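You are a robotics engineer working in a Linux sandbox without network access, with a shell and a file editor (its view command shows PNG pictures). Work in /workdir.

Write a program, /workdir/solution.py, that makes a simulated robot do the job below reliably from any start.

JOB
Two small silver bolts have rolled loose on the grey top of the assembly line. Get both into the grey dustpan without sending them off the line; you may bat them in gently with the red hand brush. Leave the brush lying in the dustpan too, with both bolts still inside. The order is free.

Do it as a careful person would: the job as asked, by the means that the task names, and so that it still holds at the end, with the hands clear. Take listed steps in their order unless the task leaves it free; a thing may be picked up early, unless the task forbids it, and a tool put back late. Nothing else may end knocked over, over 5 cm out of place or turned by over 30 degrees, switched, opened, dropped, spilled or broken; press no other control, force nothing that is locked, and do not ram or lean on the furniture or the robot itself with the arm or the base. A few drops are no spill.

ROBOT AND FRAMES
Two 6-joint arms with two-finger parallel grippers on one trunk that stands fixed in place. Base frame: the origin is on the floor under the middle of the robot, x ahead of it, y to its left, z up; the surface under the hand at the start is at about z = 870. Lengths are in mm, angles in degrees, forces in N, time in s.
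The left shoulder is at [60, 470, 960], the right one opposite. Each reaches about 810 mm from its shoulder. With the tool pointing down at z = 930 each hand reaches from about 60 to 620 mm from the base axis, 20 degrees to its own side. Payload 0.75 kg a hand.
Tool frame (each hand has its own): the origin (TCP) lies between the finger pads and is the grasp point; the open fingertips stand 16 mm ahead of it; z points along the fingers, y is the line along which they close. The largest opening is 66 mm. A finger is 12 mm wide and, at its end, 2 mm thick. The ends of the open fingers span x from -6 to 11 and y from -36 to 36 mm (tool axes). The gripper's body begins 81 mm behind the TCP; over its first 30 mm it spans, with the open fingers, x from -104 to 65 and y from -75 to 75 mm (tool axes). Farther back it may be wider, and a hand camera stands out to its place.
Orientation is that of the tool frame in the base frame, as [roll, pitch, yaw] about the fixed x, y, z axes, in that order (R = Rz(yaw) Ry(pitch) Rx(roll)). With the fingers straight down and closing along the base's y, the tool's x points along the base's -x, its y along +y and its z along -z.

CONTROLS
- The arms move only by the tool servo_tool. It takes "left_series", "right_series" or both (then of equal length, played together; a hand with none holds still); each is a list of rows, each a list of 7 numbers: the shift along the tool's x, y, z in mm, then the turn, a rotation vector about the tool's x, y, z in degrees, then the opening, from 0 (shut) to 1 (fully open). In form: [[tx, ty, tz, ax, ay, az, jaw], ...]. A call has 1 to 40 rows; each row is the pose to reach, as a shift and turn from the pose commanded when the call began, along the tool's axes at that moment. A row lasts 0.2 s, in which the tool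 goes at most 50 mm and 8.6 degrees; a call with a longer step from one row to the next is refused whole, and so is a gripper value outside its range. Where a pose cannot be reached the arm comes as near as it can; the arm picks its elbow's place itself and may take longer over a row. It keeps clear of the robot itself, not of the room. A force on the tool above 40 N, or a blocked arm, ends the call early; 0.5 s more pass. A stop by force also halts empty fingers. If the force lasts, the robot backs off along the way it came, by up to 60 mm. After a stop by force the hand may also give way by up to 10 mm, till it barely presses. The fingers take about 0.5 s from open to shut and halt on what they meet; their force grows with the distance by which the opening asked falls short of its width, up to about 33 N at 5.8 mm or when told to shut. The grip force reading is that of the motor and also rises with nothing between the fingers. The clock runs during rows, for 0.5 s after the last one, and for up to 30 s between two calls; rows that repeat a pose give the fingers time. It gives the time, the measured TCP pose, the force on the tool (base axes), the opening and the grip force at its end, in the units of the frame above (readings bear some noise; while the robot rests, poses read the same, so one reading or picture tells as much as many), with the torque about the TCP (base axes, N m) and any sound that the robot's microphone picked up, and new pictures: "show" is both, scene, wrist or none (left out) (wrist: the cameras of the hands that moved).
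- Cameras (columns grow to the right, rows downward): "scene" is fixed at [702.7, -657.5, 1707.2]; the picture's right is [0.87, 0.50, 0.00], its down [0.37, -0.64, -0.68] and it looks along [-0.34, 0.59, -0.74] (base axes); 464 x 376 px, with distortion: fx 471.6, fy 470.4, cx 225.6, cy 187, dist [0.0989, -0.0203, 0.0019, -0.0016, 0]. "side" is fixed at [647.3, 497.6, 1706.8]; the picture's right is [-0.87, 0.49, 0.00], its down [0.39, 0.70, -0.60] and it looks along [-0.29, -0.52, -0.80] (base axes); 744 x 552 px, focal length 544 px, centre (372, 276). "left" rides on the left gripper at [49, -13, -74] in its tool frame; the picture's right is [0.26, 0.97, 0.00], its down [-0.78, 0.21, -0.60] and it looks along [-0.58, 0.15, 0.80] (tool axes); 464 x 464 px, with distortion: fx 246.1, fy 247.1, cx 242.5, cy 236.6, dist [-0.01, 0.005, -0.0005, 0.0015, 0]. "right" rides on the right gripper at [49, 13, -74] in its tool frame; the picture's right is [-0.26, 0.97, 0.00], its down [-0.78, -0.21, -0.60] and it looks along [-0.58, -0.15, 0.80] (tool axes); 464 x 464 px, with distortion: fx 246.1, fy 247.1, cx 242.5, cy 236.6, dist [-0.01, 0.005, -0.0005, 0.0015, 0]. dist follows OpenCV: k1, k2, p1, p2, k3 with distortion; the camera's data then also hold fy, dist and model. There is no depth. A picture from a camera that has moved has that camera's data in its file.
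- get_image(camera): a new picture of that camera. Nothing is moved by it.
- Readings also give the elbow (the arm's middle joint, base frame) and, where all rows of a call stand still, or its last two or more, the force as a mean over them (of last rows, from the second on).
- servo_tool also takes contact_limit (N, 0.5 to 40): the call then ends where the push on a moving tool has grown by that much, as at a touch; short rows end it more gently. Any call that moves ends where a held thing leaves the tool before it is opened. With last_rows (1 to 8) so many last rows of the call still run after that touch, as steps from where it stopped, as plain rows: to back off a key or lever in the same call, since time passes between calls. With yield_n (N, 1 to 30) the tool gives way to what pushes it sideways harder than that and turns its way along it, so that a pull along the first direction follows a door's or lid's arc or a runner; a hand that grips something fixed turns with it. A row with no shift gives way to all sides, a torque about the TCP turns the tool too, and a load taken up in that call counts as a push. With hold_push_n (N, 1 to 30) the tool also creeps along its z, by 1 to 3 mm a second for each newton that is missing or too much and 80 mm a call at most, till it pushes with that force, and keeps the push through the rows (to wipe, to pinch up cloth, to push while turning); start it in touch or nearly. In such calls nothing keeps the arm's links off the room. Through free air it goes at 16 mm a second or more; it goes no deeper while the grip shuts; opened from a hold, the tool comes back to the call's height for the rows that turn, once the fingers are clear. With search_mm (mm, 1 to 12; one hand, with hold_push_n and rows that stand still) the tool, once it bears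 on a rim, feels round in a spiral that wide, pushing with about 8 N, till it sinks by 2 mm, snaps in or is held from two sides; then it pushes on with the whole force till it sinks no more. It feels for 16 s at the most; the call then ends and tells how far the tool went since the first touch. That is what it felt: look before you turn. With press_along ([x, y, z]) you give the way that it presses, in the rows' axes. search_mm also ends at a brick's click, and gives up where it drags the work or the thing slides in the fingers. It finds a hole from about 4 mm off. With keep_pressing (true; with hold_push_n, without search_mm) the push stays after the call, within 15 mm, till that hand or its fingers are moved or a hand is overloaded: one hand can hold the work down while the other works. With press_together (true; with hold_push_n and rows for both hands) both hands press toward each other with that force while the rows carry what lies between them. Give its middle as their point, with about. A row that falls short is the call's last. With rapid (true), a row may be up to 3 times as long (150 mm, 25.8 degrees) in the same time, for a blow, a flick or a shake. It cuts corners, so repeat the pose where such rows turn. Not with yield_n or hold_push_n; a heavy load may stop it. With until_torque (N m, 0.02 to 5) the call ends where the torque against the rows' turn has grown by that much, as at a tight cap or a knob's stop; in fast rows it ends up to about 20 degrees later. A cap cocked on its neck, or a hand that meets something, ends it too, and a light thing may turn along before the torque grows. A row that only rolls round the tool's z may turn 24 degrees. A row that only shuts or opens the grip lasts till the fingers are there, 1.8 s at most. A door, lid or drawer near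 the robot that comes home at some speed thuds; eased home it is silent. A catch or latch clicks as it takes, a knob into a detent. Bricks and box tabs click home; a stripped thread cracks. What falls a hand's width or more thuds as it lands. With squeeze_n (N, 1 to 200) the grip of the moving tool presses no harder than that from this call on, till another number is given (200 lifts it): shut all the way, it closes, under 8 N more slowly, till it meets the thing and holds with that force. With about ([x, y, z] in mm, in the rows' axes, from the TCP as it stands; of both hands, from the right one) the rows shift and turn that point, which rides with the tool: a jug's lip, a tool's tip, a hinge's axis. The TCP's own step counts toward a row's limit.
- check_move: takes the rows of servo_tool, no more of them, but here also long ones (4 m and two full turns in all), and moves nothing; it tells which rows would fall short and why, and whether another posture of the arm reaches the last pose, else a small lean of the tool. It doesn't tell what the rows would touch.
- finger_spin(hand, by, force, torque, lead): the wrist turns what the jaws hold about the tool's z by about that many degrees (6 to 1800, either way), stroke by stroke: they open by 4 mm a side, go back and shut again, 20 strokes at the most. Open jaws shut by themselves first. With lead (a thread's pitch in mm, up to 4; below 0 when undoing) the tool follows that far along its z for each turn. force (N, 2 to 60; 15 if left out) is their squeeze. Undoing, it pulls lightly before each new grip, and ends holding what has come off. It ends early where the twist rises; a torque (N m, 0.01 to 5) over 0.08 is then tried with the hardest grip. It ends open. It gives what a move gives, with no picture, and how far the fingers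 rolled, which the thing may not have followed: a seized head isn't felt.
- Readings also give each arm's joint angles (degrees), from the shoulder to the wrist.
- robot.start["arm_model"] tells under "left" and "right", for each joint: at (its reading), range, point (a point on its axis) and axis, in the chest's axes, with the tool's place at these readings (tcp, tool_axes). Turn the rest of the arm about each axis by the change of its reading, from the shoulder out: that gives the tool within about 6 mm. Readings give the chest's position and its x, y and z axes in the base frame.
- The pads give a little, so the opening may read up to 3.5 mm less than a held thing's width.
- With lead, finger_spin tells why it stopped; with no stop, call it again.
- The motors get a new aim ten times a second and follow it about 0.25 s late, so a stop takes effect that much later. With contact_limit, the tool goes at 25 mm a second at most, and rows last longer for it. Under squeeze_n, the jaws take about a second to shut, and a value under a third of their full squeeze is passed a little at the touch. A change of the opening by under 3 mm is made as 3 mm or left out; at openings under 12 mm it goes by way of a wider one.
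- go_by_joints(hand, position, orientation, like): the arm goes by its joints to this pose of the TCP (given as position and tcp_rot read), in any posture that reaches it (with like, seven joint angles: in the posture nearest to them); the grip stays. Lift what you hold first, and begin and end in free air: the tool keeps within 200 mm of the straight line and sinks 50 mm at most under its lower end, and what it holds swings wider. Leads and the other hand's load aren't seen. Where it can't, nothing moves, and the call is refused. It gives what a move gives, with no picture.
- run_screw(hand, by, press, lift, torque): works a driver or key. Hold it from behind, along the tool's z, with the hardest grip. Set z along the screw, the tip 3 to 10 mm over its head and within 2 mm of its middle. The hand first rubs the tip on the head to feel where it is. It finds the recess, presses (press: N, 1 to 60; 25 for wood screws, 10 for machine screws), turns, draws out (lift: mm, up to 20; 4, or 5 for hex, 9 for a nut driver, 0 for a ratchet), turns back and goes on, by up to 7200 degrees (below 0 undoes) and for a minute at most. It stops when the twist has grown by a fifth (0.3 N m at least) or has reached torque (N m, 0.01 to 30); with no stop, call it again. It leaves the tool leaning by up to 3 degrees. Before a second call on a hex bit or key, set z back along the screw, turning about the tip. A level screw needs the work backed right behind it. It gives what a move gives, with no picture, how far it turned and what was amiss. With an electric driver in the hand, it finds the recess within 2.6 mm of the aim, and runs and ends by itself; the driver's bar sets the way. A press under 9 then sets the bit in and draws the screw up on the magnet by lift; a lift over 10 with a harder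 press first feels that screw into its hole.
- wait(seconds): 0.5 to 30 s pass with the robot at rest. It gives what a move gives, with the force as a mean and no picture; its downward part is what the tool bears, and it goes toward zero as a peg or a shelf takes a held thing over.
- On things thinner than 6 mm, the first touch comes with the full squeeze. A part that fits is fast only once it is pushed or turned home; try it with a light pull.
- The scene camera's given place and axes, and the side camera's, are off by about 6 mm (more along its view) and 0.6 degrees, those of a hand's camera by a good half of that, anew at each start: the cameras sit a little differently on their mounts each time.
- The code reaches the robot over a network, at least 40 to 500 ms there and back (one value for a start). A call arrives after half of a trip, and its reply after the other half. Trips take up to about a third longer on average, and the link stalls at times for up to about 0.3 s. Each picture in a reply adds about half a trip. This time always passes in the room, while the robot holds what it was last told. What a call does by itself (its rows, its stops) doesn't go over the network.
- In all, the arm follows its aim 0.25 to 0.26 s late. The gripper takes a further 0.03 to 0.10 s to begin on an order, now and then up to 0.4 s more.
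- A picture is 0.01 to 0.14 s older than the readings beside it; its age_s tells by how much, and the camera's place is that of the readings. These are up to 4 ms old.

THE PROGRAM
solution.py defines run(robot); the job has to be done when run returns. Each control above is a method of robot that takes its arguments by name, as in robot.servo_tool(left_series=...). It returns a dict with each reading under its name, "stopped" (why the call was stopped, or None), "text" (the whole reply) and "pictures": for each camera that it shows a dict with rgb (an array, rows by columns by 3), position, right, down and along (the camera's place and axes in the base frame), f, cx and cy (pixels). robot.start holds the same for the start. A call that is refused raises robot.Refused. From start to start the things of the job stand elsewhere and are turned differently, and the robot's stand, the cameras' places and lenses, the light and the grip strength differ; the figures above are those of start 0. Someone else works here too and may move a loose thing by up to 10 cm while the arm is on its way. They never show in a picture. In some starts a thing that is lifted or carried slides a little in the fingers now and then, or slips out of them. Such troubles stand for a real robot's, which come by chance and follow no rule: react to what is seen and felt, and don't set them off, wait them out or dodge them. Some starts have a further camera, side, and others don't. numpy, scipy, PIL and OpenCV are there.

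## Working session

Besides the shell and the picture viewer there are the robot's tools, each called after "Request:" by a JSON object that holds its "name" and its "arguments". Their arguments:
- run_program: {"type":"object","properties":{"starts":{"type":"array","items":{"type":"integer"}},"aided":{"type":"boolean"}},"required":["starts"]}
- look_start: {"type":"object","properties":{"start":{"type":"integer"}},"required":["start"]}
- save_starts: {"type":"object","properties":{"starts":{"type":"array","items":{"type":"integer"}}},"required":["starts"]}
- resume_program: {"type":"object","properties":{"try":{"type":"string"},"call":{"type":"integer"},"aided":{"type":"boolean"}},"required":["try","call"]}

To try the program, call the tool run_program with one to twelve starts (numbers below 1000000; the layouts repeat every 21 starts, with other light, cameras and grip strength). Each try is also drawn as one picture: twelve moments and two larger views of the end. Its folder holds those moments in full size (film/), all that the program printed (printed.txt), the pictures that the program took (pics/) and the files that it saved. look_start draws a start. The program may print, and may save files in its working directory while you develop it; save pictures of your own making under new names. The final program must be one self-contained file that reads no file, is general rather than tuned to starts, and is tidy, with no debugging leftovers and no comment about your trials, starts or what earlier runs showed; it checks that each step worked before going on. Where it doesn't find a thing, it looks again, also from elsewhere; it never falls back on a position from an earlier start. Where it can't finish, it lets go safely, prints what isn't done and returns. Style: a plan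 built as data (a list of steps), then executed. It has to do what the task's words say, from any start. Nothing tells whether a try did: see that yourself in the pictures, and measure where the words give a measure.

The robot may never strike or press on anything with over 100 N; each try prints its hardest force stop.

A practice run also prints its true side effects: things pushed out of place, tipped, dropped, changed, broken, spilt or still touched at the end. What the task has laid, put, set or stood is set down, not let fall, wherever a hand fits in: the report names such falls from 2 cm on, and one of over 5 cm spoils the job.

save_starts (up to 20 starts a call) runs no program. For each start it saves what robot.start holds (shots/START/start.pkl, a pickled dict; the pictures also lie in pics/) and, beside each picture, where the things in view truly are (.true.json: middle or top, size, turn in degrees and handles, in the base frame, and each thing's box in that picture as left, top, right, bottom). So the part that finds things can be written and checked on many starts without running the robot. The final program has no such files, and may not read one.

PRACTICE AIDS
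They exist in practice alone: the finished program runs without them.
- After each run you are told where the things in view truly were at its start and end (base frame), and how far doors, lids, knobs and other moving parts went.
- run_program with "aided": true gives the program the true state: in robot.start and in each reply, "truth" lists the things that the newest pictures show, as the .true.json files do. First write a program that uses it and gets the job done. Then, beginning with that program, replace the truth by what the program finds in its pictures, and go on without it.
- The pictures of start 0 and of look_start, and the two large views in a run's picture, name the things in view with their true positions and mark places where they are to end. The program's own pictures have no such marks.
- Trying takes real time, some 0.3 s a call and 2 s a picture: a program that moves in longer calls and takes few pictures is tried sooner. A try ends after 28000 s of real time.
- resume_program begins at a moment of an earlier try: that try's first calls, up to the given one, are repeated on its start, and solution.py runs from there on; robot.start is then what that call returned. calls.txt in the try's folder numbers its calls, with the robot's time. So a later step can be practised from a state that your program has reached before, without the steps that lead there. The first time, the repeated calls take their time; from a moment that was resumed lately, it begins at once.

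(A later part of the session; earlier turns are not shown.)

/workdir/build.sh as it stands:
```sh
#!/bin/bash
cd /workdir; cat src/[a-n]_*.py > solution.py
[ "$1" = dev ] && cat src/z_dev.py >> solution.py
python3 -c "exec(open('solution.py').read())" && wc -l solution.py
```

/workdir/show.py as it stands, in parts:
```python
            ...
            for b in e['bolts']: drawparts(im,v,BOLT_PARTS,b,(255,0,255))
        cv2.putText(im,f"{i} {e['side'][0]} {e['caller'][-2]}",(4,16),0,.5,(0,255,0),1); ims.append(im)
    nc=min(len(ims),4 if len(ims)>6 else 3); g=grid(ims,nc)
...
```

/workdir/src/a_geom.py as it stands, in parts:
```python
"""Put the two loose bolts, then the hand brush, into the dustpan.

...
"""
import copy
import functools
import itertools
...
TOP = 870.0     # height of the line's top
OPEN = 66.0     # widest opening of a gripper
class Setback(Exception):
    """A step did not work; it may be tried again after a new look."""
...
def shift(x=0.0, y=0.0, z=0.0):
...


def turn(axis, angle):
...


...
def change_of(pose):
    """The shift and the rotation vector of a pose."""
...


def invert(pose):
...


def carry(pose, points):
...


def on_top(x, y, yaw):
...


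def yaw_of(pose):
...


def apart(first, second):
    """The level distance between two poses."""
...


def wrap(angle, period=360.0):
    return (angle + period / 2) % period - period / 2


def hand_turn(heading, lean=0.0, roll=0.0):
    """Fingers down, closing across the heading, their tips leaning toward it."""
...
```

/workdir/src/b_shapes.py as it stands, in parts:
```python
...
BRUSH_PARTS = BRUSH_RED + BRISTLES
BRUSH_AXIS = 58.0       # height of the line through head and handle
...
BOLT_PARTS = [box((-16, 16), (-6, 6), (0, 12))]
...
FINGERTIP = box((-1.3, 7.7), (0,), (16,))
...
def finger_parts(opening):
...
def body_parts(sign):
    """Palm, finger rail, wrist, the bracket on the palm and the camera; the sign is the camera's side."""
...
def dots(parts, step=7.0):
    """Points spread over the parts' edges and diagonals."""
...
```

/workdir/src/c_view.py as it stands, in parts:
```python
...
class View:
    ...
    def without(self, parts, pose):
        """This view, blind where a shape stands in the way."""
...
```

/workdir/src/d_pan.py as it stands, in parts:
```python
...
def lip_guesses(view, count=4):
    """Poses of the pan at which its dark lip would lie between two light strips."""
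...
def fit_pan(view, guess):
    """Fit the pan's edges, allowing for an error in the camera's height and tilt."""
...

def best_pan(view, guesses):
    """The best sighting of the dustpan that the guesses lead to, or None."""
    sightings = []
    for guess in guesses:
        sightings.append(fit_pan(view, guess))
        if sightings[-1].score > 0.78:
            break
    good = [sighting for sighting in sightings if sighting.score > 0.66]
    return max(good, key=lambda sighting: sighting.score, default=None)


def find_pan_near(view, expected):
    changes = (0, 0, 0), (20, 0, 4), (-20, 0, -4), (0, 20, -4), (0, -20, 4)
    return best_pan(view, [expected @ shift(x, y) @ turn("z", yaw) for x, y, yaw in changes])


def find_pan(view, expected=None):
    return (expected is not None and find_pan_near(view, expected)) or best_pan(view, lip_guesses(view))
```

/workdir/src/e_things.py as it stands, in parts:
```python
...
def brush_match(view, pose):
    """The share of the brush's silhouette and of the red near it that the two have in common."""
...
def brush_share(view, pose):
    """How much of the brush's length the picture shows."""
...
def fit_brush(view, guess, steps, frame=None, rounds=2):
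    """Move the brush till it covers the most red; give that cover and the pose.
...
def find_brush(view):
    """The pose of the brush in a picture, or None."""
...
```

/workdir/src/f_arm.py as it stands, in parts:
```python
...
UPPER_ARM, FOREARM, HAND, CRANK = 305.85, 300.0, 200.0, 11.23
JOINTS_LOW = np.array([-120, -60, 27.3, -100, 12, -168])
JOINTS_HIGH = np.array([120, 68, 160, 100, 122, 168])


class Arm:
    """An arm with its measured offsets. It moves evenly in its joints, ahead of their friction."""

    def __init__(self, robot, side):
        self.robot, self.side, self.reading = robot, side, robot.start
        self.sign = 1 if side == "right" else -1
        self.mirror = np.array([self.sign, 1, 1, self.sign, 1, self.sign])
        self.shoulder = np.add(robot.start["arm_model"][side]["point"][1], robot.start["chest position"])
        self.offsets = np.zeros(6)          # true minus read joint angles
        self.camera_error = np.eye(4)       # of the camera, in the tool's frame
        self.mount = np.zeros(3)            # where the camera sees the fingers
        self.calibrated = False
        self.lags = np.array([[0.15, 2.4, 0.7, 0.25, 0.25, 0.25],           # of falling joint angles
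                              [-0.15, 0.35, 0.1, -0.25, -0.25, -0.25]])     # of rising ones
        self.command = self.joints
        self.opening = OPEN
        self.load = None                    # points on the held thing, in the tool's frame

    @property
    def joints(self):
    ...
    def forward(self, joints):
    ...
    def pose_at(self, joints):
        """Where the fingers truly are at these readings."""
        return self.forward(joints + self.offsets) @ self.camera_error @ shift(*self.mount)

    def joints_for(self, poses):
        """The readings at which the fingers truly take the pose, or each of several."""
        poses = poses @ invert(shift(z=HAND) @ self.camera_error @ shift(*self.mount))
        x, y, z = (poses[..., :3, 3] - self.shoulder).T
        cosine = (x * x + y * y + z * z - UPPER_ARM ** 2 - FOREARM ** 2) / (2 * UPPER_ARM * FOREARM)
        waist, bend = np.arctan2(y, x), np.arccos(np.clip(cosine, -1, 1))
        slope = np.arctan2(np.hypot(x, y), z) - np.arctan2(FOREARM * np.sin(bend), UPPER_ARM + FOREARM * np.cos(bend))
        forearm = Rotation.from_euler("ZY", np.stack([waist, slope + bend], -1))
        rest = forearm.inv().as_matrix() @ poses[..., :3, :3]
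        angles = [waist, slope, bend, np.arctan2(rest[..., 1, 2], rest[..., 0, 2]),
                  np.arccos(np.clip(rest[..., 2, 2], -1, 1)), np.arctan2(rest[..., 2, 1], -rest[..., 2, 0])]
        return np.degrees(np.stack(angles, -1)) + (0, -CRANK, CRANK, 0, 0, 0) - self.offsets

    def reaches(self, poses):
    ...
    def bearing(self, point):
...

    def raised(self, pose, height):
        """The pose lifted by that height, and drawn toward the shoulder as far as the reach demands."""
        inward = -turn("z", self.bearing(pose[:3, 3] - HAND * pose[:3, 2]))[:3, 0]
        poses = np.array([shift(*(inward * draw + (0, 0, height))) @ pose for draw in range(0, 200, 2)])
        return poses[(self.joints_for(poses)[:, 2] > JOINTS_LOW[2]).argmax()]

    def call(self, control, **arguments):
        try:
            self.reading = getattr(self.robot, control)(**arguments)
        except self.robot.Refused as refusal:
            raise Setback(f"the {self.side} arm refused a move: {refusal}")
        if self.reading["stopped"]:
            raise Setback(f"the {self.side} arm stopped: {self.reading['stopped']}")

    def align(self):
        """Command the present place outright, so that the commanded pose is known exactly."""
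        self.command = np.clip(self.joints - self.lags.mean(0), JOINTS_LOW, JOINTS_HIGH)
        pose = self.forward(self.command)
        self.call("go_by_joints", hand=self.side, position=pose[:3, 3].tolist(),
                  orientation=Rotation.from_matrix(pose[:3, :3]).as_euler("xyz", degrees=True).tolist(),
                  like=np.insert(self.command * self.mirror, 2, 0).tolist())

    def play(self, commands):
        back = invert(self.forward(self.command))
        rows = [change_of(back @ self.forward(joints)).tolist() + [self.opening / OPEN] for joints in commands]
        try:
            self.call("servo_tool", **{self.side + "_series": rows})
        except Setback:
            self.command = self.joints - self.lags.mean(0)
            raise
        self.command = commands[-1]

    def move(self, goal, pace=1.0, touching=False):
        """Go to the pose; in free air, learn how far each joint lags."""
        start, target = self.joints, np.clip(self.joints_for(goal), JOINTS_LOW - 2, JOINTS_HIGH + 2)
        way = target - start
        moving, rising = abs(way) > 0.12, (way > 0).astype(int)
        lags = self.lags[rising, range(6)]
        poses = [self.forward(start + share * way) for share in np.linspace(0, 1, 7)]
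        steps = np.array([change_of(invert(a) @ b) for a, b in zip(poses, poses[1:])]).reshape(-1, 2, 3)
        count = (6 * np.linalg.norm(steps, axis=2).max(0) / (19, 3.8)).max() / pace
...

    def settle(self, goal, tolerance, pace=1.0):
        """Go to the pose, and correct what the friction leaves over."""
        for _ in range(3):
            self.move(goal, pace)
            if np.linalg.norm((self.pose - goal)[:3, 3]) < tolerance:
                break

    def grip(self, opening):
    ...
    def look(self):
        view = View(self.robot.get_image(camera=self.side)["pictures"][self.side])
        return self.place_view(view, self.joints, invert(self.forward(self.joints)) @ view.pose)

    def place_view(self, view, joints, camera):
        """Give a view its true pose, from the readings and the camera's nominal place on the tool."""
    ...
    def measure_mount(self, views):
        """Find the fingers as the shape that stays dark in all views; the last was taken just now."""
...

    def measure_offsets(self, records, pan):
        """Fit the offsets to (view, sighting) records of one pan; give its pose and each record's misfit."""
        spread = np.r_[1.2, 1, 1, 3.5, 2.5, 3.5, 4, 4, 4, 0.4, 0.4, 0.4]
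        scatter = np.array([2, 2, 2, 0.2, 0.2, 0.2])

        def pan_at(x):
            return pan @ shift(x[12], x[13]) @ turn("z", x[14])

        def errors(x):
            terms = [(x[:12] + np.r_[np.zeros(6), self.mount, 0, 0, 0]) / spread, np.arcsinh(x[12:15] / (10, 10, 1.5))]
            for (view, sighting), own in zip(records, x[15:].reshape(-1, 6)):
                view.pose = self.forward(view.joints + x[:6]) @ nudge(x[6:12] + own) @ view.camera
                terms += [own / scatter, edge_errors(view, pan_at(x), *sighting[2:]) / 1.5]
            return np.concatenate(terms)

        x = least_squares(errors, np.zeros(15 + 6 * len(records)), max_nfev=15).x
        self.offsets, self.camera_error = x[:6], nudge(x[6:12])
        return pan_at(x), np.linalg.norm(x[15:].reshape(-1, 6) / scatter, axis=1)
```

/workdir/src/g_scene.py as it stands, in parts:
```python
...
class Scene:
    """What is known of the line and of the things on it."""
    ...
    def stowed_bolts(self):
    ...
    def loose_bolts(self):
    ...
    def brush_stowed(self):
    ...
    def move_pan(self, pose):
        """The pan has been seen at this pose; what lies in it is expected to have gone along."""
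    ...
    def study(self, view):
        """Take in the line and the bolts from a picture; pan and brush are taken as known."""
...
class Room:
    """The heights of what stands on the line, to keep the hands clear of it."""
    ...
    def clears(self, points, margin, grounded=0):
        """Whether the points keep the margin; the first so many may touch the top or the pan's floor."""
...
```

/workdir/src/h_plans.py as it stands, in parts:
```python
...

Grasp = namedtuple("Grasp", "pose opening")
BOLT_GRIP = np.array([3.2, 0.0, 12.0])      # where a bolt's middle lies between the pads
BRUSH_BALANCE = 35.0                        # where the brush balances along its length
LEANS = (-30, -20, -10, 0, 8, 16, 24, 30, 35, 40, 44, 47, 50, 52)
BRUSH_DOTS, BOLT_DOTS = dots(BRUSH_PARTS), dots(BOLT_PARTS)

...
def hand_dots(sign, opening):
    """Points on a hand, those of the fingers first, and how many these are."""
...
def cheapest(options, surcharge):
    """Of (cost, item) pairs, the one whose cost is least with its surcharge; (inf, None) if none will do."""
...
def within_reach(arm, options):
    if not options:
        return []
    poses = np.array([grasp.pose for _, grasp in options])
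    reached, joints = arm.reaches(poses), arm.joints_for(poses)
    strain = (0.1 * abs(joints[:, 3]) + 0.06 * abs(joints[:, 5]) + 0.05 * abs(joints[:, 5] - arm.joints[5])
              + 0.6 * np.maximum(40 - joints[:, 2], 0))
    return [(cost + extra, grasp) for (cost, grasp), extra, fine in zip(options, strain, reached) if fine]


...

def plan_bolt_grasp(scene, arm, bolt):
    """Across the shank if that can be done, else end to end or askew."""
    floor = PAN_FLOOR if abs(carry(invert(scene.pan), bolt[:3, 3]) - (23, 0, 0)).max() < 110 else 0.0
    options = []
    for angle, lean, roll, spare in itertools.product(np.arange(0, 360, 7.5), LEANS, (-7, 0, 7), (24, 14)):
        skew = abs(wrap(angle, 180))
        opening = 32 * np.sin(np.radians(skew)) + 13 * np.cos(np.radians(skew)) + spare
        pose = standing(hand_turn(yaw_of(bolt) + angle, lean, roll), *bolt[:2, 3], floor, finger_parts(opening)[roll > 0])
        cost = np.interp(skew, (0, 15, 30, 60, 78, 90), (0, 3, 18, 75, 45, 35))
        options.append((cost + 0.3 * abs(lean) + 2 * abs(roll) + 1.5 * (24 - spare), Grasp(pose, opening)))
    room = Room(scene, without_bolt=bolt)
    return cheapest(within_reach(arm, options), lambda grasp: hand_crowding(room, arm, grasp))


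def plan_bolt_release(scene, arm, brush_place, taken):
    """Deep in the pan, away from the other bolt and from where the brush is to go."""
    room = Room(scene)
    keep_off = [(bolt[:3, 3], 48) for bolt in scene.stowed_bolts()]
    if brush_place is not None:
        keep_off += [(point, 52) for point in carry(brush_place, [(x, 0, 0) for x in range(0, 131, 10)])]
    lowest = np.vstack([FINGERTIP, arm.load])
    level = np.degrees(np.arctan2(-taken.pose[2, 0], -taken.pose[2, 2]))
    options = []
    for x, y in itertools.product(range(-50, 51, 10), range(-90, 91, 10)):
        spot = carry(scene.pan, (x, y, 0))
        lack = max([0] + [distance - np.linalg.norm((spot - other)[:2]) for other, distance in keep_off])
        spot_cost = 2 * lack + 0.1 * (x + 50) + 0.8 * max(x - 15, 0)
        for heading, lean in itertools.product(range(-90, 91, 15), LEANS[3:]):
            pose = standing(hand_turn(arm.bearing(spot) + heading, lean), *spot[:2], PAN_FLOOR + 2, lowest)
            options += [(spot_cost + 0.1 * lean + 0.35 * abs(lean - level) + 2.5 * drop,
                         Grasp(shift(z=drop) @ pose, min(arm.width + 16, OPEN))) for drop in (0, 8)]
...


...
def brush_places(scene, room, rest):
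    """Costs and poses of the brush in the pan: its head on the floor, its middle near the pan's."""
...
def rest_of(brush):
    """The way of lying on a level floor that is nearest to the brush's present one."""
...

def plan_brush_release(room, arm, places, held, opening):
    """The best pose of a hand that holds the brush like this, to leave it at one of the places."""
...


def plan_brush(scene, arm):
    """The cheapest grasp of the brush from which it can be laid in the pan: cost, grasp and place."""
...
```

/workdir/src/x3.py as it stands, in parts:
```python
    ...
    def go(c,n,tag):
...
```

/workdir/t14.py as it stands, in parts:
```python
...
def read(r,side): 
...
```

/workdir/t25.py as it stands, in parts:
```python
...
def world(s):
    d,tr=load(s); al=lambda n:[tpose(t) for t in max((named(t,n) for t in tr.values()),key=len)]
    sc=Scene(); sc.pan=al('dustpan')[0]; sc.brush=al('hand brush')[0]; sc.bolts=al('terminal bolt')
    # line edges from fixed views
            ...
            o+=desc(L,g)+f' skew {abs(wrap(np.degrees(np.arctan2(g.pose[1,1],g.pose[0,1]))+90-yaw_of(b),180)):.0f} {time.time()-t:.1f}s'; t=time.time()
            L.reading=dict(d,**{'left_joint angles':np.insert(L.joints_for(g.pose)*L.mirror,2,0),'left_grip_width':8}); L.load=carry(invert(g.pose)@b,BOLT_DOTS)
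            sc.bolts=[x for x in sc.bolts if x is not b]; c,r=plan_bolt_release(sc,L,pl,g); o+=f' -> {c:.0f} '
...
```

```bash
cd /workdir && python3 - <<'EOF'
import re
p='src/f_arm.py'; s=open(p).read()
def rep(a,b):
    global s
    assert s.count(a)==1,(a,s.count(a)); s=s.replace(a,b)
rep('''JOINTS_HIGH = np.array([120, 68, 160, 100, 122, 168])
''','''JOINTS_HIGH = np.array([120, 68, 160, 100, 122, 168])
EASY_ELBOW = 50.0       # with the elbow straighter than this, friction reads as a large force

Grasp = namedtuple("Grasp", "pose opening")
Load = namedtuple("Load", "parts held grasp")       # its shape, its pose in the tool's frame, how it was taken
''')
rep('''        self.offsets = np.zeros(6)          # true minus read joint angles
''','''        self.base = np.eye(4)               # brings this arm's findings into line with the other's
        self.offsets = np.zeros(6)          # true minus read joint angles
''')
rep('''        self.lags = np.array([[0.15, 2.4, 0.7, 0.25, 0.25, 0.25],           # of falling joint angles
                              [-0.15, 0.35, 0.1, -0.25, -0.25, -0.25]])     # of rising ones
''','''        self.lags = np.array([[0.15, 2.4, 1.0, 0.25, 0.25, 0.25],           # of falling joint angles
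                              [-0.15, 0.3, 0.35, -0.25, -0.25, -0.25]])     # of rising ones
''')
rep('''        self.load = None                    # points on the held thing, in the tool's frame
''','''        self.load = None
''')
rep('''        return self.forward(joints + self.offsets) @ self.camera_error @ shift(*self.mount)
''','''        return self.base @ self.forward(joints + self.offsets) @ self.camera_error @ shift(*self.mount)
''')
rep('''        poses = poses @ invert(shift(z=HAND)''','''        poses = invert(self.base) @ poses @ invert(shift(z=HAND)''')
a=s.index('    def raised('); b=s.index('    def settle(')
s=s[:a]+'''    def raised(self, pose, height):
        """The pose lifted by that height; it is drawn inward and tilted as far as elbow and wrist demand."""
        frame = shift(*pose[:3, 3]) @ turn("z", self.bearing(pose[:3, 3] - HAND * pose[:3, 2]))
        elbow = min(self.joints_for(pose)[2] + 0.12 * height - 0.01, EASY_ELBOW)
        shifts = np.array([frame @ shift(-draw, 0, height) for draw in range(0, 200, 2)])
        for tilt in range(0, 60, 2):
            poses = shifts @ turn("y", -tilt) @ invert(frame) @ pose
            result = poses[(self.joints_for(poses)[:, 2] > elbow).argmax()]
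            if self.joints_for(result)[4] < JOINTS_HIGH[4]:
                break
        return result

    def call(self, control, **arguments):
        try:
            self.reading = getattr(self.robot, control)(**arguments)
        except self.robot.Refused as refusal:
            raise Setback(f"the {self.side} arm refused a move: {refusal}")
        if self.reading["stopped"]:
            self.command = self.joints - self.lags[1] * (0, 1, 1, 0, 0, 0)
            raise Setback(f"the {self.side} arm {self.reading['stopped']}")

    def align(self):
        """Command the present place outright, so that the commanded pose is known exactly."""
        command = np.clip(self.joints - self.lags.mean(0), JOINTS_LOW, JOINTS_HIGH)
        pose = self.forward(command)
        with contextlib.suppress(Setback):
            self.call("go_by_joints", hand=self.side, position=pose[:3, 3].tolist(),
                      orientation=Rotation.from_matrix(pose[:3, :3]).as_euler("xyz", degrees=True).tolist(),
                      like=np.insert(command * self.mirror, 2, 0).tolist())
            self.command = command

    def play(self, commands):
        back = invert(self.forward(self.command))
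        rows = [change_of(back @ self.forward(joints)).tolist() + [self.opening / OPEN] for joints in commands]
        self.call("servo_tool", **{self.side + "_series": rows})
        self.command = commands[-1]

    def glide(self, target, pace):
        """Go evenly to these joint angles; give how far each joint ends from where it was expected."""
        start = self.joints
        way = target - start
        moving, lags = abs(way) > 0.12, self.lags[(way > 0).astype(int), range(6)]
        poses = [self.forward(start + share * way) for share in np.linspace(0, 1, 7)]
        steps = np.array([change_of(invert(a) @ b) for a, b in zip(poses, poses[1:])]).reshape(-1, 2, 3)
        count = (6 * np.linalg.norm(steps, axis=2).max(0) / (19, 3.8)).max() / pace
        if min(start[2], target[2]) < EASY_ELBOW:
            count = max(count, abs(way[2]) / 1.5) + 2
        legs = int(count // 36) + 1
        rows = np.arange(1, int(count / legs) + 4)
        eased = (1 - np.cos(np.pi * rows / rows[-1])) / 2
        for leg in range(legs):
            commands = start - lags + np.outer((leg + eased) / legs, way)
            commands[0] = (commands[0] + self.command) / 2
            commands = np.where(moving, commands, self.command)
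            self.play(np.vstack([commands, commands[-1]]))
        return np.where(moving, self.joints - self.command - lags, 0)

    def move(self, goal, pace=1.0, touching=False):
        """Go to the pose; in free air, learn how far each joint lags."""
        target = np.clip(self.joints_for(goal), JOINTS_LOW - 2, JOINTS_HIGH + 2)
        for tries_left in (3, 2, 1, 0):
            rising = (target > self.joints).astype(int)
            try:
                surprise = self.glide(target, pace)
                break
            except Setback as setback:
                friction = "force on the tool" in str(setback) and self.joints[2] < EASY_ELBOW + 8
                if not (friction and tries_left):
                    raise
                self.align()
                pace *= 0.6
        if abs(surprise).max() > 4:
            raise Setback(f"the {self.side} arm did not arrive")
        if not touching:
            self.lags[rising, range(6)] += (0.3, 0.4, 0.2, 0.2, 0.2, 0.2) * surprise

'''+s[b:]
rep('''            if np.linalg.norm((self.pose - goal)[:3, 3]) < tolerance:
''','''            if apart(self.pose, goal) < tolerance:
''')
rep('''        """Go to the pose, and correct what the friction leaves over."""''','''        """Go to the pose, and correct what the friction leaves over in the level."""''')
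open(p,'w').write(s)

p='src/a_geom.py'; s=open(p).read()
rep('import copy\n','import contextlib\nimport copy\n')
open(p,'w').write(s)

p='src/h_plans.py'; s=open(p).read()
rep('''Grasp = namedtuple("Grasp", "pose opening")
''','')
rep('''              + 0.6 * np.maximum(40 - joints[:, 2], 0))''','''              + 0.6 * np.maximum(EASY_ELBOW - 5 - joints[:, 2], 0) + np.maximum(joints[:, 4] - 105, 0))''')
rep('''def plan_bolt_release(scene, arm, brush_place, taken):''','''def plan_bolt_release(scene, arm, brush_place):''')
rep('''    lowest = np.vstack([FINGERTIP, arm.load])
    level = np.degrees(np.arctan2(-taken.pose[2, 0], -taken.pose[2, 2]))
''','''    lowest = np.vstack([FINGERTIP, carry(arm.load.held, BOLT_PARTS[0])])
    level = np.degrees(np.arctan2(-arm.load.grasp.pose[2, 0], -arm.load.grasp.pose[2, 2]))
''')
rep('''BRUSH_DOTS, BOLT_DOTS = dots(BRUSH_PARTS), dots(BOLT_PARTS)''','''BRUSH_DOTS = dots(BRUSH_PARTS)''')
open(p,'w').write(s)

p='src/d_pan.py'; s=open(p).read()
a=s.index('def best_pan(')
s=s[:a]+'''def find_pan(view, expected=None):
    """The best sighting of the dustpan, or None; less is asked of one that bears out the expected pose."""
    def guesses():
        if expected is not None:
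            for x, y, yaw in (0, 0, 0), (20, 0, 4), (-20, 0, -4), (0, 20, -4), (0, -20, 4):
                yield expected @ shift(x, y) @ turn("z", yaw)
        yield from lip_guesses(view)

    best = None
    for guess in guesses():
        sighting = fit_pan(view, guess)
        if best is None or sighting.score > best.score:
            best = sighting
        if best.score > 0.75:
            break
    if best and best.score > (0.52 if expected is not None and alike(best.pose, expected, 12) else 0.66):
        return best
    return None
'''
open(p,'w').write(s)

p='src/a_geom.py'; s=open(p).read()
rep('''def wrap(angle''','''def alike(first, second, distance):
    """Whether two poses on the top agree to that distance, at their origins and 200 mm from them."""
    return apart(first, second) < distance and np.radians(abs(wrap(yaw_of(first) - yaw_of(second)))) < distance / 200


def wrap(angle''')
open(p,'w').write(s)
EOF
cat > src/i_job.py <<'EOF'


# ----------------------------------------------------------------- the job

# Ways to look at a spot: the side to come from, the hand's spin, its least lean and its distance.
PAN_VIEWS = ((0, 0, 10, 240), (25, 80, 15, 200), (-25, -80, 15, 200), (0, 0, 35, 170))
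WATCH = (0, 0, 42, 420)
BRUSH_VIEWS = ((0, 0, 10, 270), (0, 60, 10, 270), (0, -60, 10, 270), (0, 0, 10, 300))


class Job:
    def __init__(self, robot):
        self.left, self.right = self.arms = Arm(robot, "left"), Arm(robot, "right")
        self.scene = Scene()
        self.brush_planned = False
        self.brush_place = None     # where the brush is to lie, in the pan's frame
        self.delivered = 0          # how many times a bolt has been set in the pan

    def other(self, arm):
        return self.left if arm is self.right else self.right

    def nearest_arm(self, pose):
        return min(self.arms, key=lambda arm: np.linalg.norm(pose[:2, 3] - arm.shoulder[:2]))

    def holder_of(self, parts):
        return next((arm for arm in self.arms if arm.load and arm.load.parts is parts), None)

    # -------------------------------------------------------------- moving

    def hand_points(self, arm):
        points = hand_dots(arm.sign, round(max(arm.opening, arm.width) / 2) * 2)[0]
        if not arm.load:
            return points
        return np.vstack([points, carry(arm.load.held, BRUSH_DOTS if arm.load.parts is BRUSH_PARTS else BOLT_PARTS[0])])

    def lifted(self, arm, pose, level):
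        """The pose, raised till the hand and its load are that far over the top."""
        points, result, height = self.hand_points(arm), pose, 0.0
        for _ in range(4):
            lack = TOP + level - carry(result, points)[:, 2].min()
            if lack < 1:
                break
            height += lack
            result = arm.raised(pose, height)
        return result

    def travel(self, arm, goal):
        """Up, across and down to the goal, by the lowest way that is clear."""
        room, points = Room(self.scene), self.hand_points(arm)
        for margin, level in itertools.product((14, 3), (45, 70, 85, 100, 125, 160, 200)):
            stops = [self.lifted(arm, pose, level) for pose in (arm.pose, goal)]
            way = np.linspace(*(arm.joints_for(stop) for stop in stops), 40)
            if all(room.clears(carry(arm.pose_at(joints), points), margin) for joints in way):
                break
        previous = arm.pose
        for stop in stops + [goal]:
            if abs(change_of(invert(previous) @ stop)).max() > 8:
                arm.move(stop, 0.7 if arm.load else 1.0)
                previous = stop

    def touch_down(self, arm, pose):
        """Lower the fingers till they bear on what lies under them."""
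        arm.settle(arm.raised(pose, 14), 2.0)
        arm.move(shift(z=-2) @ pose, touching=True)
        for depth in (7, 12, 17):
            before = arm.pose[2, 3]
            arm.move(shift(z=-depth) @ pose, touching=True)
            if before - arm.pose[2, 3] < 2.5:
                return
        raise Setback("the fingers found no ground")

    def let_go(self, arm, release, press):
        """Lower the load to its place and that much further, open the fingers and lift them clear."""
        self.travel(arm, arm.raised(release.pose, 30))
        arm.settle(arm.raised(release.pose, 14), 3.0, 0.7)
        if arm.width < LEAST_GRIP:
            raise Setback("the load slipped out of the fingers")
        arm.move(shift(z=-press) @ release.pose, touching=True)
        arm.load = None
        arm.grip(release.opening)
        arm.move(arm.raised(arm.pose, 25), 0.7, touching=True)
        arm.move(self.lifted(arm, arm.pose, 100))

    def put_back(self, arm):
        """Set the load down where it was taken."""
        self.let_go(arm, arm.load.grasp, 0)

    def stand_aside(self, arm):
        """Make way for the other arm, watching the pan if it is known."""
        if arm.calibrated:
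            self.travel(arm, self.viewpoint(arm, self.scene.pan[:3, 3], WATCH))
        else:
            self.park(arm)

    def park(self, arm):
        self.travel(arm, shift(290, -450 * arm.sign, 1140) @ hand_turn(0))

    def use(self, arm):
        """Give the line to this arm."""
        self.stand_aside(self.other(arm))
        if not arm.calibrated:
            self.calibrate(arm)

    def recover(self):
        """After a setback: lift the hands clear, and look for what has left the fingers."""
        for arm in self.arms:
            with contextlib.suppress(Setback):
                lost = arm.load and arm.width < LEAST_GRIP
                spot = arm.pose[:3, 3]
                if lost:
                    arm.load = None
                if not arm.load and arm.opening == 0:
                    arm.grip(min(arm.width + 16, OPEN))
                if not arm.load:
                    arm.move(self.lifted(arm, arm.pose, 110), 0.7, touching=True)
                arm.align()
                if lost:
                    self.observe(self.look_at(arm, spot, PAN_VIEWS[0]))

    # ------------------------------------------------------------- looking

    def viewpoint(self, arm, point, way):
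        """A pose that points the fingers at a spot of the top, as steeply as is easy to reach."""
        side, spin, least_lean, distance = way
        options = []
        for lean, share, back in itertools.product(range(least_lean, 61, 4), (1, 0.5, 0), (0, 50, 100)):
            pose = (shift(point[0], point[1], TOP) @ hand_turn(arm.bearing(point) + share * side, lean)
                    @ turn("z", spin) @ shift(15, 0, -distance - back))
            strain = 2 * max(EASY_ELBOW - arm.joints_for(pose)[2], 0)
            options += [(lean + 20 * (1 - share) + back / 10 + strain, pose)] if arm.reaches(pose) else []
        room, points = Room(self.scene), hand_dots(arm.sign, OPEN)[0]
        pose = cheapest(options, lambda pose: 0 if room.clears(carry(pose, points), 25) else np.inf)[1]
        if pose is None:
            raise Setback(f"the {arm.side} hand has no way to look there")
        return pose

    def look_at(self, arm, point, way):
        arm.opening = OPEN
        self.travel(arm, self.viewpoint(arm, point, way))
        return arm.look()

    def over(self, arm, pose, level):
        """A place above the pose from which the hand's camera sees where the fingers are to go."""
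        return self.lifted(arm, shift(*(-70 * pose[:2, 2])) @ pose, level)

    def calibrate(self, arm):
        """Measure the arm's offsets from several views of the pan."""
        scene, known, views, records = self.scene, self.scene.pan, [], []
        for y in (0, 200, -100, 400):
            if scene.pan is None:
                sighting = find_pan(self.look_at(arm, (540, -arm.sign * y), (0, 0, 10, 260)))
                scene.pan = sighting and sighting.pose
        if scene.pan is None:
            raise Setback("the dustpan was not found")
        for way in PAN_VIEWS + ((15, 40, 25, 220), (-15, -40, 25, 220)):
            views.append(self.look_at(arm, carry(scene.pan, (20, 0, 0)), way))
            sighting = find_pan(views[-1], scene.pan)
            if sighting:
                if not alike(sighting.pose, scene.pan, 45):
                    scene.pan = sighting.pose
                records.append((views[-1], sighting))
            if len(records) == 4:
                break
        arm.measure_mount(views)
        while len(records) >= 3:
            pan, misfits = arm.measure_offsets(records, scene.pan)
            if misfits.max() < 7:
                if self.other(arm).calibrated and alike(pan, known, 35):
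                    arm.base, pan = known @ invert(pan), known
                scene.pan, arm.calibrated = pan, True
                for view in views:
                    self.observe(arm.place_view(view, view.joints, view.camera))
                return
            del records[misfits.argmax()]
        raise Setback(f"the {arm.side} hand's views of the dustpan do not agree")

    def observe(self, view):
        """Bring the scene up to date with a picture of an empty hand."""
        scene, brush = self.scene, find_brush(view)
        if scene.brush is not None and brush_share(view, scene.brush) > 0.5 and brush_match(view, scene.brush) < 0.15:
            scene.brush = None
        if brush is not None and (scene.brush is None or brush_share(view, brush) > 0.7):
            scene.brush = brush
        scene.study(view)

    def watch_pan(self, arm):
        """Have the other hand see whether the pan is still where this one is about to set its load."""
        scene, watcher = self.scene, self.other(arm)
        for way in (WATCH, (20, 0, 34, 380), (-20, 0, 34, 380)):
            view = self.look_at(watcher, scene.pan[:3, 3], way)
            view = view.without(finger_parts(arm.width) + body_parts(arm.sign), arm.pose)
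            sighting = find_pan(view.without(arm.load.parts, arm.pose @ arm.load.held), scene.pan)
            if sighting:
                if not alike(sighting.pose, scene.pan, 12):
                    scene.move_pan(sighting.pose)
                return
        raise Setback("the dustpan was not found again")

    def inspect_pan(self, arm, satisfied):
        """Look into the pan from one side after another, till it shows what is hoped for."""
        scene = self.scene
        for way in PAN_VIEWS:
            view = self.look_at(arm, carry(scene.pan, (10, 0, 0)), way)
            brush = find_brush(view)
            sighting = find_pan(view if brush is None else view.without(BRUSH_PARTS, brush), scene.pan)
            if sighting:
                scene.move_pan(sighting.pose)
                self.observe(view)
                if satisfied():
                    return
        raise Setback("the dustpan does not show what was put into it")

    def search(self, found, arms):
        """Look along the line, then again from other sides, till something is found."""
        scene = self.scene
        for (y, spin), arm, share in itertools.product(((250, 0), (130, 70), (480, 0), (330, -70)), arms, (0.5, 0.84, 0.2)):
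            if found():
                return
            self.use(arm)
            point = scene.near + share * (scene.far - scene.near), -arm.sign * y
            self.observe(self.look_at(arm, point, (-arm.bearing(point), spin, 10, 220)))

    # ----------------------------------------------------------- the bolts

    def follow_bolt(self, view, bolt):
        self.observe(view)
        near = [other for other in self.scene.loose_bolts() if apart(other, bolt) < 40]
        if not near:
            raise Setback("the bolt is no longer where it was seen")
        return min(near, key=lambda other: apart(other, bolt))

    def take_bolt(self):
        scene = self.scene
        self.search(scene.loose_bolts, self.arms)
        if not scene.loose_bolts():
            raise Setback("no loose bolt was found")
        bolt = min(scene.loose_bolts(), key=lambda bolt: plan_bolt_grasp(scene, self.nearest_arm(bolt), bolt)[0])
        arm = self.nearest_arm(bolt)
        self.use(arm)
        bolt = self.follow_bolt(self.look_at(arm, bolt[:3, 3], (0, 0, 10, 140)), bolt)
        grasp = plan_bolt_grasp(scene, arm, bolt)[1]
        if grasp:
            self.travel(arm, self.over(arm, grasp.pose, 70))
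            bolt = self.follow_bolt(arm.look(), bolt)
            grasp = plan_bolt_grasp(scene, arm, bolt)[1]
        if not grasp:
            raise Setback("the fingers cannot get at the bolt")
        arm.opening = grasp.opening
        self.travel(arm, arm.raised(grasp.pose, 35))
        self.touch_down(arm, grasp.pose)
        arm.grip(0)
        if not LEAST_GRIP < arm.width < 38:
            raise Setback("the fingers missed the bolt")
        scene.bolts = [other for other in scene.bolts if other is not bolt]
        arm.load = Load(BOLT_PARTS, invert(grasp.pose) @ bolt, grasp)
        return arm

    def bolt_release(self, arm):
        place = None if self.brush_place is None else self.scene.pan @ self.brush_place
        release = plan_bolt_release(self.scene, arm, place)[1]
        if not release:
            self.put_back(arm)
            raise Setback("no place for the bolt is within reach")
        return release

    def stow_bolt(self):
        scene = self.scene
        arm = self.holder_of(BOLT_PARTS) or self.take_bolt()
        release, pan, count = self.bolt_release(arm), scene.pan, len(scene.stowed_bolts())
        self.travel(arm, arm.raised(release.pose, 45))
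        self.watch_pan(arm)
        if scene.pan is not pan:
            release = self.bolt_release(arm)
        self.let_go(arm, release, 0)
        self.delivered += 1
        expected = on_top(*carry(release.pose, BOLT_GRIP)[:2], yaw_of(release.pose))
        scene.bolts.append(expected)
        self.inspect_pan(arm, lambda: sum(not np.array_equal(bolt[:2, :2], expected[:2, :2]) for bolt in scene.stowed_bolts()) > count)

    def bolts_stowed(self, count):
        """Whether so many bolts lie in the pan, and no sighting outside it casts doubt on them."""
        scene = self.scene
        return (scene.pan is not None and len(scene.stowed_bolts()) >= count
                and (self.delivered >= count or len(scene.loose_bolts()) <= 2 - count))

    # ----------------------------------------------------------- the brush

    def sight_brush(self):
        """Find the brush, and see all of it with the arm that is to take it."""
        scene = self.scene
        for way in BRUSH_VIEWS:
            self.search(lambda: scene.brush is not None, self.arms[::-1])
            if scene.brush is None:
                break
            arm = self.nearest_arm(scene.brush)
            self.use(arm)
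            view = self.look_at(arm, carry(scene.brush, (0, 0, BRUSH_AXIS)), way)
            self.observe(view)
            if scene.brush is not None and brush_share(view, scene.brush) > 0.7 and brush_match(view, scene.brush) > 0.75:
                return arm
        raise Setback("the brush was not found")

    def reserve_brush_place(self):
        place = plan_brush(self.scene, self.sight_brush())[2]
        self.brush_place = None if place is None else invert(self.scene.pan) @ place
        self.brush_planned = True

    def take_brush(self, arm):
        scene = self.scene
        grasp = plan_brush(scene, arm)[1]
        if not grasp:
            raise Setback("the brush cannot be brought to the pan")
        self.travel(arm, self.over(arm, grasp.pose, 110))
        view = arm.look()
        seen = fit_brush(view, scene.brush, (4, 4, 0, 0, 0, 1.5))[1]
        if brush_match(view, seen) < 0.7 or apart(seen, scene.brush) > 15:
            self.observe(view)
            raise Setback("the brush is no longer where it was seen")
        grasp = grasp._replace(pose=seen @ invert(scene.brush) @ grasp.pose)
        scene.brush, arm.opening = seen, grasp.opening
        self.travel(arm, arm.raised(grasp.pose, 50))
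        arm.settle(arm.raised(grasp.pose, 28), 3.0)
        arm.move(grasp.pose)
        if abs(arm.pose - grasp.pose)[:3, 3].max() > 4:
            arm.move(grasp.pose)
        arm.grip(0)
        if not 15 < arm.width < 45:
            raise Setback("the fingers missed the brush")
        arm.load, scene.brush = Load(BRUSH_PARTS, invert(arm.pose) @ seen, grasp._replace(pose=arm.pose)), None

    def check_grip(self, arm):
        """See how the brush sits in the fingers now."""
        view, hand = arm.look(), arm.pose
        fits = [fit_brush(view, hand @ turn("y", droop) @ arm.load.held, (5, 0, 4, 0, 4, 0), hand) for droop in (0, -20, 20)]
        pose = max(fits, key=lambda fit: fit[0])[1]
        if arm.width < 15 or brush_match(view, pose) < 0.6:
            raise Setback("the brush has slipped")
        arm.load = arm.load._replace(held=invert(hand) @ pose)

    def brush_release(self, arm):
        room, load = Room(self.scene), arm.load
        places = brush_places(self.scene, room, rest_of(load.grasp.pose @ load.held))
        release = plan_brush_release(room, arm, places, load.held, load.grasp.opening)[1]
        if not release:
            self.put_back(arm)
            raise Setback("no place for the brush is within reach")
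        return release

    def stow_brush(self):
        scene = self.scene
        arm = self.holder_of(BRUSH_PARTS)
        if not arm:
            arm = self.sight_brush()
            if scene.brush_stowed():
                return
            self.take_brush(arm)
        arm.move(self.lifted(arm, arm.pose, 25), 0.7)
        self.check_grip(arm)
        self.travel(arm, self.lifted(arm, self.brush_release(arm).pose, 45))
        self.watch_pan(arm)
        self.check_grip(arm)
        release = self.brush_release(arm)
        place = release.pose @ arm.load.held
        self.let_go(arm, release, 3)
        scene.brush = place
        self.inspect_pan(arm, lambda: scene.brush is not place)


# ---------------------------------------------------------------- the plan

Step = namedtuple("Step", "name action done")
TRIES = 6


def make_plan(job):
    return [
        Step("find the dustpan with the right hand", lambda: job.use(job.right), lambda: job.right.calibrated),
        Step("choose the brush's place in it", job.reserve_brush_place, lambda: job.brush_planned),
        Step("find the dustpan with the left hand", lambda: job.use(job.left), lambda: job.left.calibrated),
        Step("put one bolt in the dustpan", job.stow_bolt, lambda: job.bolts_stowed(1)),
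        Step("put the other bolt in the dustpan", job.stow_bolt, lambda: job.bolts_stowed(2)),
        Step("lay the brush in the dustpan", job.stow_brush, job.scene.brush_stowed),
    ]


def run(robot):
    job = Job(robot)
    plan = make_plan(job)
    tries = dict.fromkeys(plan, 0)
    job.recover()
    while True:
        step = next((step for step in plan if not step.done() and tries[step] < TRIES), None)
        if step is None:
            break
        tries[step] += 1
        try:
            step.action()
        except Setback as setback:
            print(f"Setback in '{step.name}': {setback}")
            job.recover()
    for arm in job.arms:
        with contextlib.suppress(Setback):
            if arm.load:
                job.put_back(arm)
            job.park(arm)
    undone = [step.name for step in plan if not step.done()]
    print("Not done: " + "; ".join(undone) if undone else "Both bolts and the brush lie in the dustpan.")
EOF
python3 - <<'EOF'
p='/workdir/src/f_arm.py'; s=open(p).read()
s=s.replace('''friction reads as a large force
''','''friction reads as a large force
LEAST_GRIP = 3.5        # fingers that read less than this are empty
''')
open(p,'w').write(s)
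EOF
cat > src/z_dev.py <<'EOF'


# ---- development wrapper
import pickle, time, traceback, sys
_run = run
_LOG, _TXT, _ST = [], open("dev.txt", "w"), {'where': {}}
np.set_printoptions(suppress=True, precision=1, linewidth=200)
def _p(*a):
    print(f"[{_ST.get('n',0)} {_ST.get('t',0):.0f}]", *a, file=_TXT, flush=True)
def _f(T):
    return "None" if T is None else f"({T[0,3]:.0f},{T[1,3]:.0f},{T[2,3]-TOP:.0f} y{yaw_of(T):.0f}" + (f" up{T[2,2]:.2f})" if T[2,2] < .995 else ")")
def _truth(things):
    for t in things or []:
        if t['name'] in ('dustpan', 'hand brush', 'terminal bolt'):
            seen = _ST['where'].setdefault(t['name'], [])
            if all(np.linalg.norm(np.subtract(t['centre'], c)) > 6 for c in seen):
                seen.append(t['centre']); _p('TRUTH', t['name'], np.round(t['centre']), round(t['yaw']))
class _Proxy:
    def __init__(s, robot): s._r = robot; s.start = robot.start; s.Refused = robot.Refused; _truth(robot.start.get('truth'))
    def __getattr__(s, name):
        def call(**kw):
            try: r = getattr(s._r, name)(**kw)
            except s.Refused as e: _p('REFUSED', name, str(e)[:200]); raise
            _ST['n'] = _ST.get('n', 0) + 1; _ST['t'] = r.get('time_s', _ST.get('t', 0))
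            if name == 'get_image':
                _ST['pic'] = r['pictures'][kw['camera']]; _ST['truth'] = r.get('truth'); _truth(r.get('truth'))
            if r.get('stopped'): _p('STOP', r['stopped'][:130], 'elbows', r['left_joint angles'][3], r['right_joint angles'][3])
            extra = [l for l in r['text'].split('\n') if not l.startswith(('time_s', 'left_', 'right_', 'chest', 'stopped'))]
            if name != 'get_image' and extra and not r.get('stopped') and name != 'go_by_joints': _p('TEXT', ' | '.join(extra)[:200])
            return r
        return call
def _wrap(owner, name, show):
    old = owner[name] if isinstance(owner, dict) else getattr(owner, name)
    def new(*a, **k):
        r = old(*a, **k)
        try:
            o = show(r, *a, **k)
            if o: _p(name, o)
        except Exception: _p(name, 'LOGERR', traceback.format_exc())
        return r
    if isinstance(owner, dict): owner[name] = new
    else: setattr(owner, name, new)
def _look(v, arm):
    job = _ST['job']; sc = job.scene; o = job.other(arm)
    _LOG.append(dict(n=_ST['n'], side=arm.side, pic=_ST['pic'], truth=_ST['truth'], pose=v.pose.copy(), clear=np.packbits(v.clear), joints=v.joints, hand=arm.pose, width=arm.width,
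                     cal=arm.calibrated, pan=sc.pan, brush=sc.brush, bolts=list(sc.bolts), edges=(sc.near, sc.far), caller=[f.name for f in traceback.extract_stack()[:-2] if f.name not in ('new', 'look_at')][-3:],
                     held=arm.load.held if arm.load else None, other=(o.pose, o.width, o.load.held if o.load else None), camera=v.camera,
                     calib=(arm.base, arm.offsets.copy(), arm.camera_error, arm.mount.copy(), arm.shoulder)))
    return f"#{len(_LOG)-1} {arm.side} {_LOG[-1]['caller'][-1]} lean {np.degrees(np.arccos(-arm.pose[2,2])):.0f}"
def _g(arm, g):
    T = g.pose
    return f"{(T[:3,3]-(0,0,TOP)).round()} lean {np.degrees(np.arccos(-T[2,2])):.0f} roll {np.degrees(np.arcsin(T[2,1])):.0f} open {g.opening:.0f} q {arm.joints_for(T).round()}"
_wrap(Arm, 'look', _look)
_wrap(Arm, 'move', lambda r, a, goal, pace=1, touching=False: f"{a.side[0]} to {(goal[:3,3]-(0,0,TOP)).round()} err {(a.pose-goal)[:3,3]} rot {np.linalg.norm(change_of(invert(goal)@a.pose)[3:]):.1f} w {a.width} el {a.joints[2]} F {np.linalg.norm(a.reading[a.side+'_force']):.0f}{' T' if touching else ''}")
_wrap(Arm, 'grip', lambda r, a, o: f"{a.side[0]} {o:.0f} -> {a.width} {a.reading[a.side+'_grasp_force']}")
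_wrap(Arm, 'measure_offsets', lambda r, a, rec, pan: f"{a.side} off {a.offsets} cam {change_of(a.camera_error)} mount {a.mount} pan {_f(r[0])} misfit {r[1]} scores {[round(float(s.score),2) for v,s in rec]}")
_wrap(Scene, 'study', lambda r, s, v: f"found {' '.join(_f(b) for b in r)} known {len(s.stowed_bolts())}+{len(s.loose_bolts())} edges {s.near:.0f} {s.far:.0f} brush {_f(s.brush)}")
_wrap(Job, 'check_grip', lambda r, j, a: f"{change_of(a.load.held @ invert(_ST['h0']))} match {brush_match(_ST['v'], a.pose @ a.load.held):.2f}")
_wrap(Job, 'take_brush', lambda r, j, a: _ST.update(h0=a.load.held))
_wrap(Arm, 'place_view', lambda r, *a: _ST.update(v=r))
_G = globals()
_wrap(_G, 'find_pan', lambda r, v, e=None: r and f"{r.score:.2f} n{len(r.points)} {_f(r.pose)}" + ('' if e is None else f" d {apart(r.pose, e):.1f}") or 'NONE')
_wrap(_G, 'plan_bolt_grasp', lambda r, s, a, b: f"{_f(b)} cost {r[0]:.0f} " + (_g(a, r[1]) if r[1] else ''))
_wrap(_G, 'plan_bolt_release', lambda r, s, a, *x: f"cost {r[0]:.0f} " + (_g(a, r[1]) + f" in pan {carry(invert(s.pan) @ r[1].pose, BOLT_GRIP)}" if r[1] else ''))
_wrap(_G, 'plan_brush', lambda r, s, a, *x: f"cost {r[0]:.0f} " + (_g(a, r[1]) + f" u {carry(invert(s.brush), r[1].pose[:3,3])[0]:.0f} place {_f(shift(z=TOP) @ invert(s.pan) @ r[2])}" if r[1] else ''))
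_wrap(Job, 'let_go', lambda r, j, a, g, p: _g(a, g))
_wrap(Job, '__init__', lambda r, j, robot: _ST.update(job=j))
_wrap(Setback, '__init__', lambda r, e, m: 'SETBACK ' + m[:110])
def run(robot):
    t = time.process_time()
    try: _run(_Proxy(robot))
    except Exception: traceback.print_exc(file=sys.stdout); _p(traceback.format_exc())
    pickle.dump(_LOG, open('log.pkl', 'wb'))
    print(f"pics {len(_LOG)} cpu {time.process_time()-t:.0f}")
EOF
sed -i "s/e\['caller'\]\[-2\]/e['caller'][-1]/" show.py; ./build.sh dev
```

```text
1481 solution.py
```

Request:
{"name": "run_program", "arguments": {"starts": [0,1,4], "aided": true}}

```text
start 0: the program ran to its end; ended at 436 s after 172 calls; force stops 2, the hardest at 40 N; side effects: none; picture: runs/007_start0/film.png
truly, at the start (base frame, mm): terminal bolt middle [554.0, 283.0, 875.0], turned 167.0 degrees; dustpan middle [560.0, -15.0, 902.0], turned 85.0 degrees; terminal bolt middle [525.0, 202.0, 875.0], turned -139.0 degrees; hand brush middle [403.0, -360.0, 909.0], turned 47.0 degrees
truly, at the end (base frame, mm): terminal bolt middle [554.0, 283.0, 875.0], turned 167.0 degrees; dustpan middle [560.0, -15.0, 902.0], turned 85.0 degrees; terminal bolt middle [525.0, 202.0, 875.0], turned -139.0 degrees; hand brush middle [436.0, -402.0, 900.0], turned 40.0 degrees; wired breaker chassis middle [336.0, -687.0, 915.0], turned -89.0 degrees; wired breaker chassis middle [514.0, -568.0, 915.0], turned -91.0 degrees; wired breaker chassis middle [518.0, -686.0, 915.0], turned -92.0 degrees; wired breaker chassis middle [337.0, -806.0, 915.0], turned -89.0 degrees
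Setback in 'find the dustpan with the left hand': the left hand's views of the dustpan do not agree
Setback in 'find the dustpan with the left hand': the left arm stopped in row 12 (left hand): the arm was blocked (hand on the other arm); the commanded pose is now the measured one
Setback in 'find the dustpan with the left hand': the left arm stopped in row 21 (left hand): the force on the tool passed its limit at 40 N (the readings are from after the stop) (hand on the other arm); the commanded pose is now the measured one
Setback in 'find the dustpan with the left hand': the left arm stopped in row 11 (left hand): the arm was blocked (hand on the other arm); the commanded pose is now the measured one
Setback in 'find the dustpan with the left hand': the left arm stopped in row 14 (left hand): the arm was blocked (hand on the other arm); the commanded pose is now the measured one
Setback in 'find the dustpan with the left hand': the left arm stopped in row 15 (left hand): the arm was blocked (hand on the other arm); the commanded pose is now the measured one
Setback in 'lay the brush in the dustpan': the right arm did not arrive
Setback in 'lay the brush in the dustpan': the dustpan was not found again
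Setback in 'lay the brush in the dustpan': the dustpan was not found again
Setback in 'lay the brush in the dustpan': the dustpan was not found again
Setback in 'lay the brush in the dustpan': the dustpan was not found again
Setback in 'lay the brush in the dustpan': no place for the brush is within reach
Not done: find the dustpan with the left hand; lay the brush in the dustpan
pics 40 cpu 85

start 1: the program ran to its end; ended at 356 s after 173 calls; force stops 5, the hardest at 40 N; side effects: none; picture: runs/007_start1/film.png
truly, at the start (base frame, mm): terminal bolt middle [317.0, 210.0, 875.0], turned 117.0 degrees; dustpan middle [534.0, -44.0, 902.0], turned 9.0 degrees; terminal bolt middle [469.0, 291.0, 875.0], turned -19.0 degrees; hand brush middle [403.0, -323.0, 909.0], turned -21.0 degrees
truly, at the end (base frame, mm): terminal bolt middle [317.0, 210.0, 875.0], turned 117.0 degrees; dustpan middle [534.0, -44.0, 902.0], turned 9.0 degrees; terminal bolt middle [469.0, 291.0, 875.0], turned -19.0 degrees; hand brush middle [620.0, -3.0, 913.0], turned -124.0 degrees; wired breaker chassis middle [336.0, -686.0, 915.0], turned -89.0 degrees; wired breaker chassis middle [514.0, -568.0, 915.0], turned -91.0 degrees; wired breaker chassis middle [518.0, -686.0, 915.0], turned -91.0 degrees; wired breaker chassis middle [338.0, -806.0, 915.0], turned -89.0 degrees
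Setback in 'put one bolt in the dustpan': the bolt is no longer where it was seen
Setback in 'put one bolt in the dustpan': the bolt is no longer where it was seen
Setback in 'put one bolt in the dustpan': the bolt is no longer where it was seen
Setback in 'put one bolt in the dustpan': the bolt is no longer where it was seen
Setback in 'put one bolt in the dustpan': the bolt is no longer where it was seen
Setback in 'put one bolt in the dustpan': the bolt is no longer where it was seen
Setback in 'put the other bolt in the dustpan': the bolt is no longer where it was seen
Setback in 'put the other bolt in the dustpan': the bolt is no longer where it was seen
Setback in 'put the other bolt in the dustpan': the bolt is no longer where it was seen
Setback in 'put the other bolt in the dustpan': the bolt is no longer where it was seen
Setback in 'put the other bolt in the dustpan': the bolt is no longer where it was seen
Setback in 'put the other bolt in the dustpan': the bolt is no longer where it was seen
Setback in 'lay the brush in the dustpan': the right arm stopped in row 7 (right hand): the force on the tool passed its limit at 40 N (the readings are from after the stop); the commanded pose is now the measured one
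Not done: put one bolt in the dustpan; put the other bolt in the dustpan
pics 43 cpu 54

start 4: the program ran to its end; ended at 423 s after 197 calls; force stops 10, the hardest at 57 N; side effects: none; picture: runs/007_start4/film.png
truly, at the start (base frame, mm): terminal bolt middle [395.0, 292.0, 875.0], turned 43.0 degrees; dustpan middle [496.0, 36.0, 902.0], turned 4.0 degrees; terminal bolt middle [647.0, 210.0, 875.0], turned -43.0 degrees; hand brush middle [593.0, -245.0, 909.0], turned -21.0 degrees
truly, at the end (base frame, mm): terminal bolt middle [375.0, 323.0, 875.0], turned 33.0 degrees; dustpan middle [496.0, 36.0, 902.0], turned 4.0 degrees; terminal bolt middle [534.0, 88.0, 879.0], turned -39.0 degrees; hand brush middle [511.0, -10.0, 912.0], turned 51.0 degrees; wired breaker chassis middle [386.0, -637.0, 915.0], turned -89.0 degrees; wired breaker chassis middle [564.0, -518.0, 915.0], turned -91.0 degrees; wired breaker chassis middle [387.0, -756.0, 915.0], turned -89.0 degrees; wired breaker chassis middle [568.0, -636.0, 915.0], turned -92.0 degrees
Setback in 'put the other bolt in the dustpan': the left arm stopped in row 1 (left hand): the force on the tool passed its limit at 52 N (the readings are from after the stop); the commanded pose is now the measured one
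Setback in 'put the other bolt in the dustpan': the left arm stopped in row 1 (left hand): the force on the tool passed its limit at 57 N (the readings are from after the stop); the commanded pose is now the measured one
Setback in 'put the other bolt in the dustpan': the left arm stopped in row 1 (left hand): the force on the tool passed its limit at 53 N (the readings are from after the stop); the commanded pose is now the measured one
Setback in 'put the other bolt in the dustpan': the left arm stopped in row 1 (left hand): the force on the tool passed its limit at 54 N (the readings are from after the stop); the commanded pose is now the measured one
Setback in 'put the other bolt in the dustpan': the left arm stopped in row 1 (left hand): the force on the tool passed its limit at 53 N (the readings are from after the stop); the commanded pose is now the measured one
Setback in 'put the other bolt in the dustpan': the left arm stopped in row 1 (left hand): the force on the tool passed its limit at 53 N (the readings are from after the stop); the commanded pose is now the measured one
Setback in 'lay the brush in the dustpan': the right arm stopped in row 8 (right hand): the force on the tool passed its limit at 40 N (the readings are from after the stop); the commanded pose is now the measured one
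Not done: put the other bolt in the dustpan
pics 41 cpu 50
```

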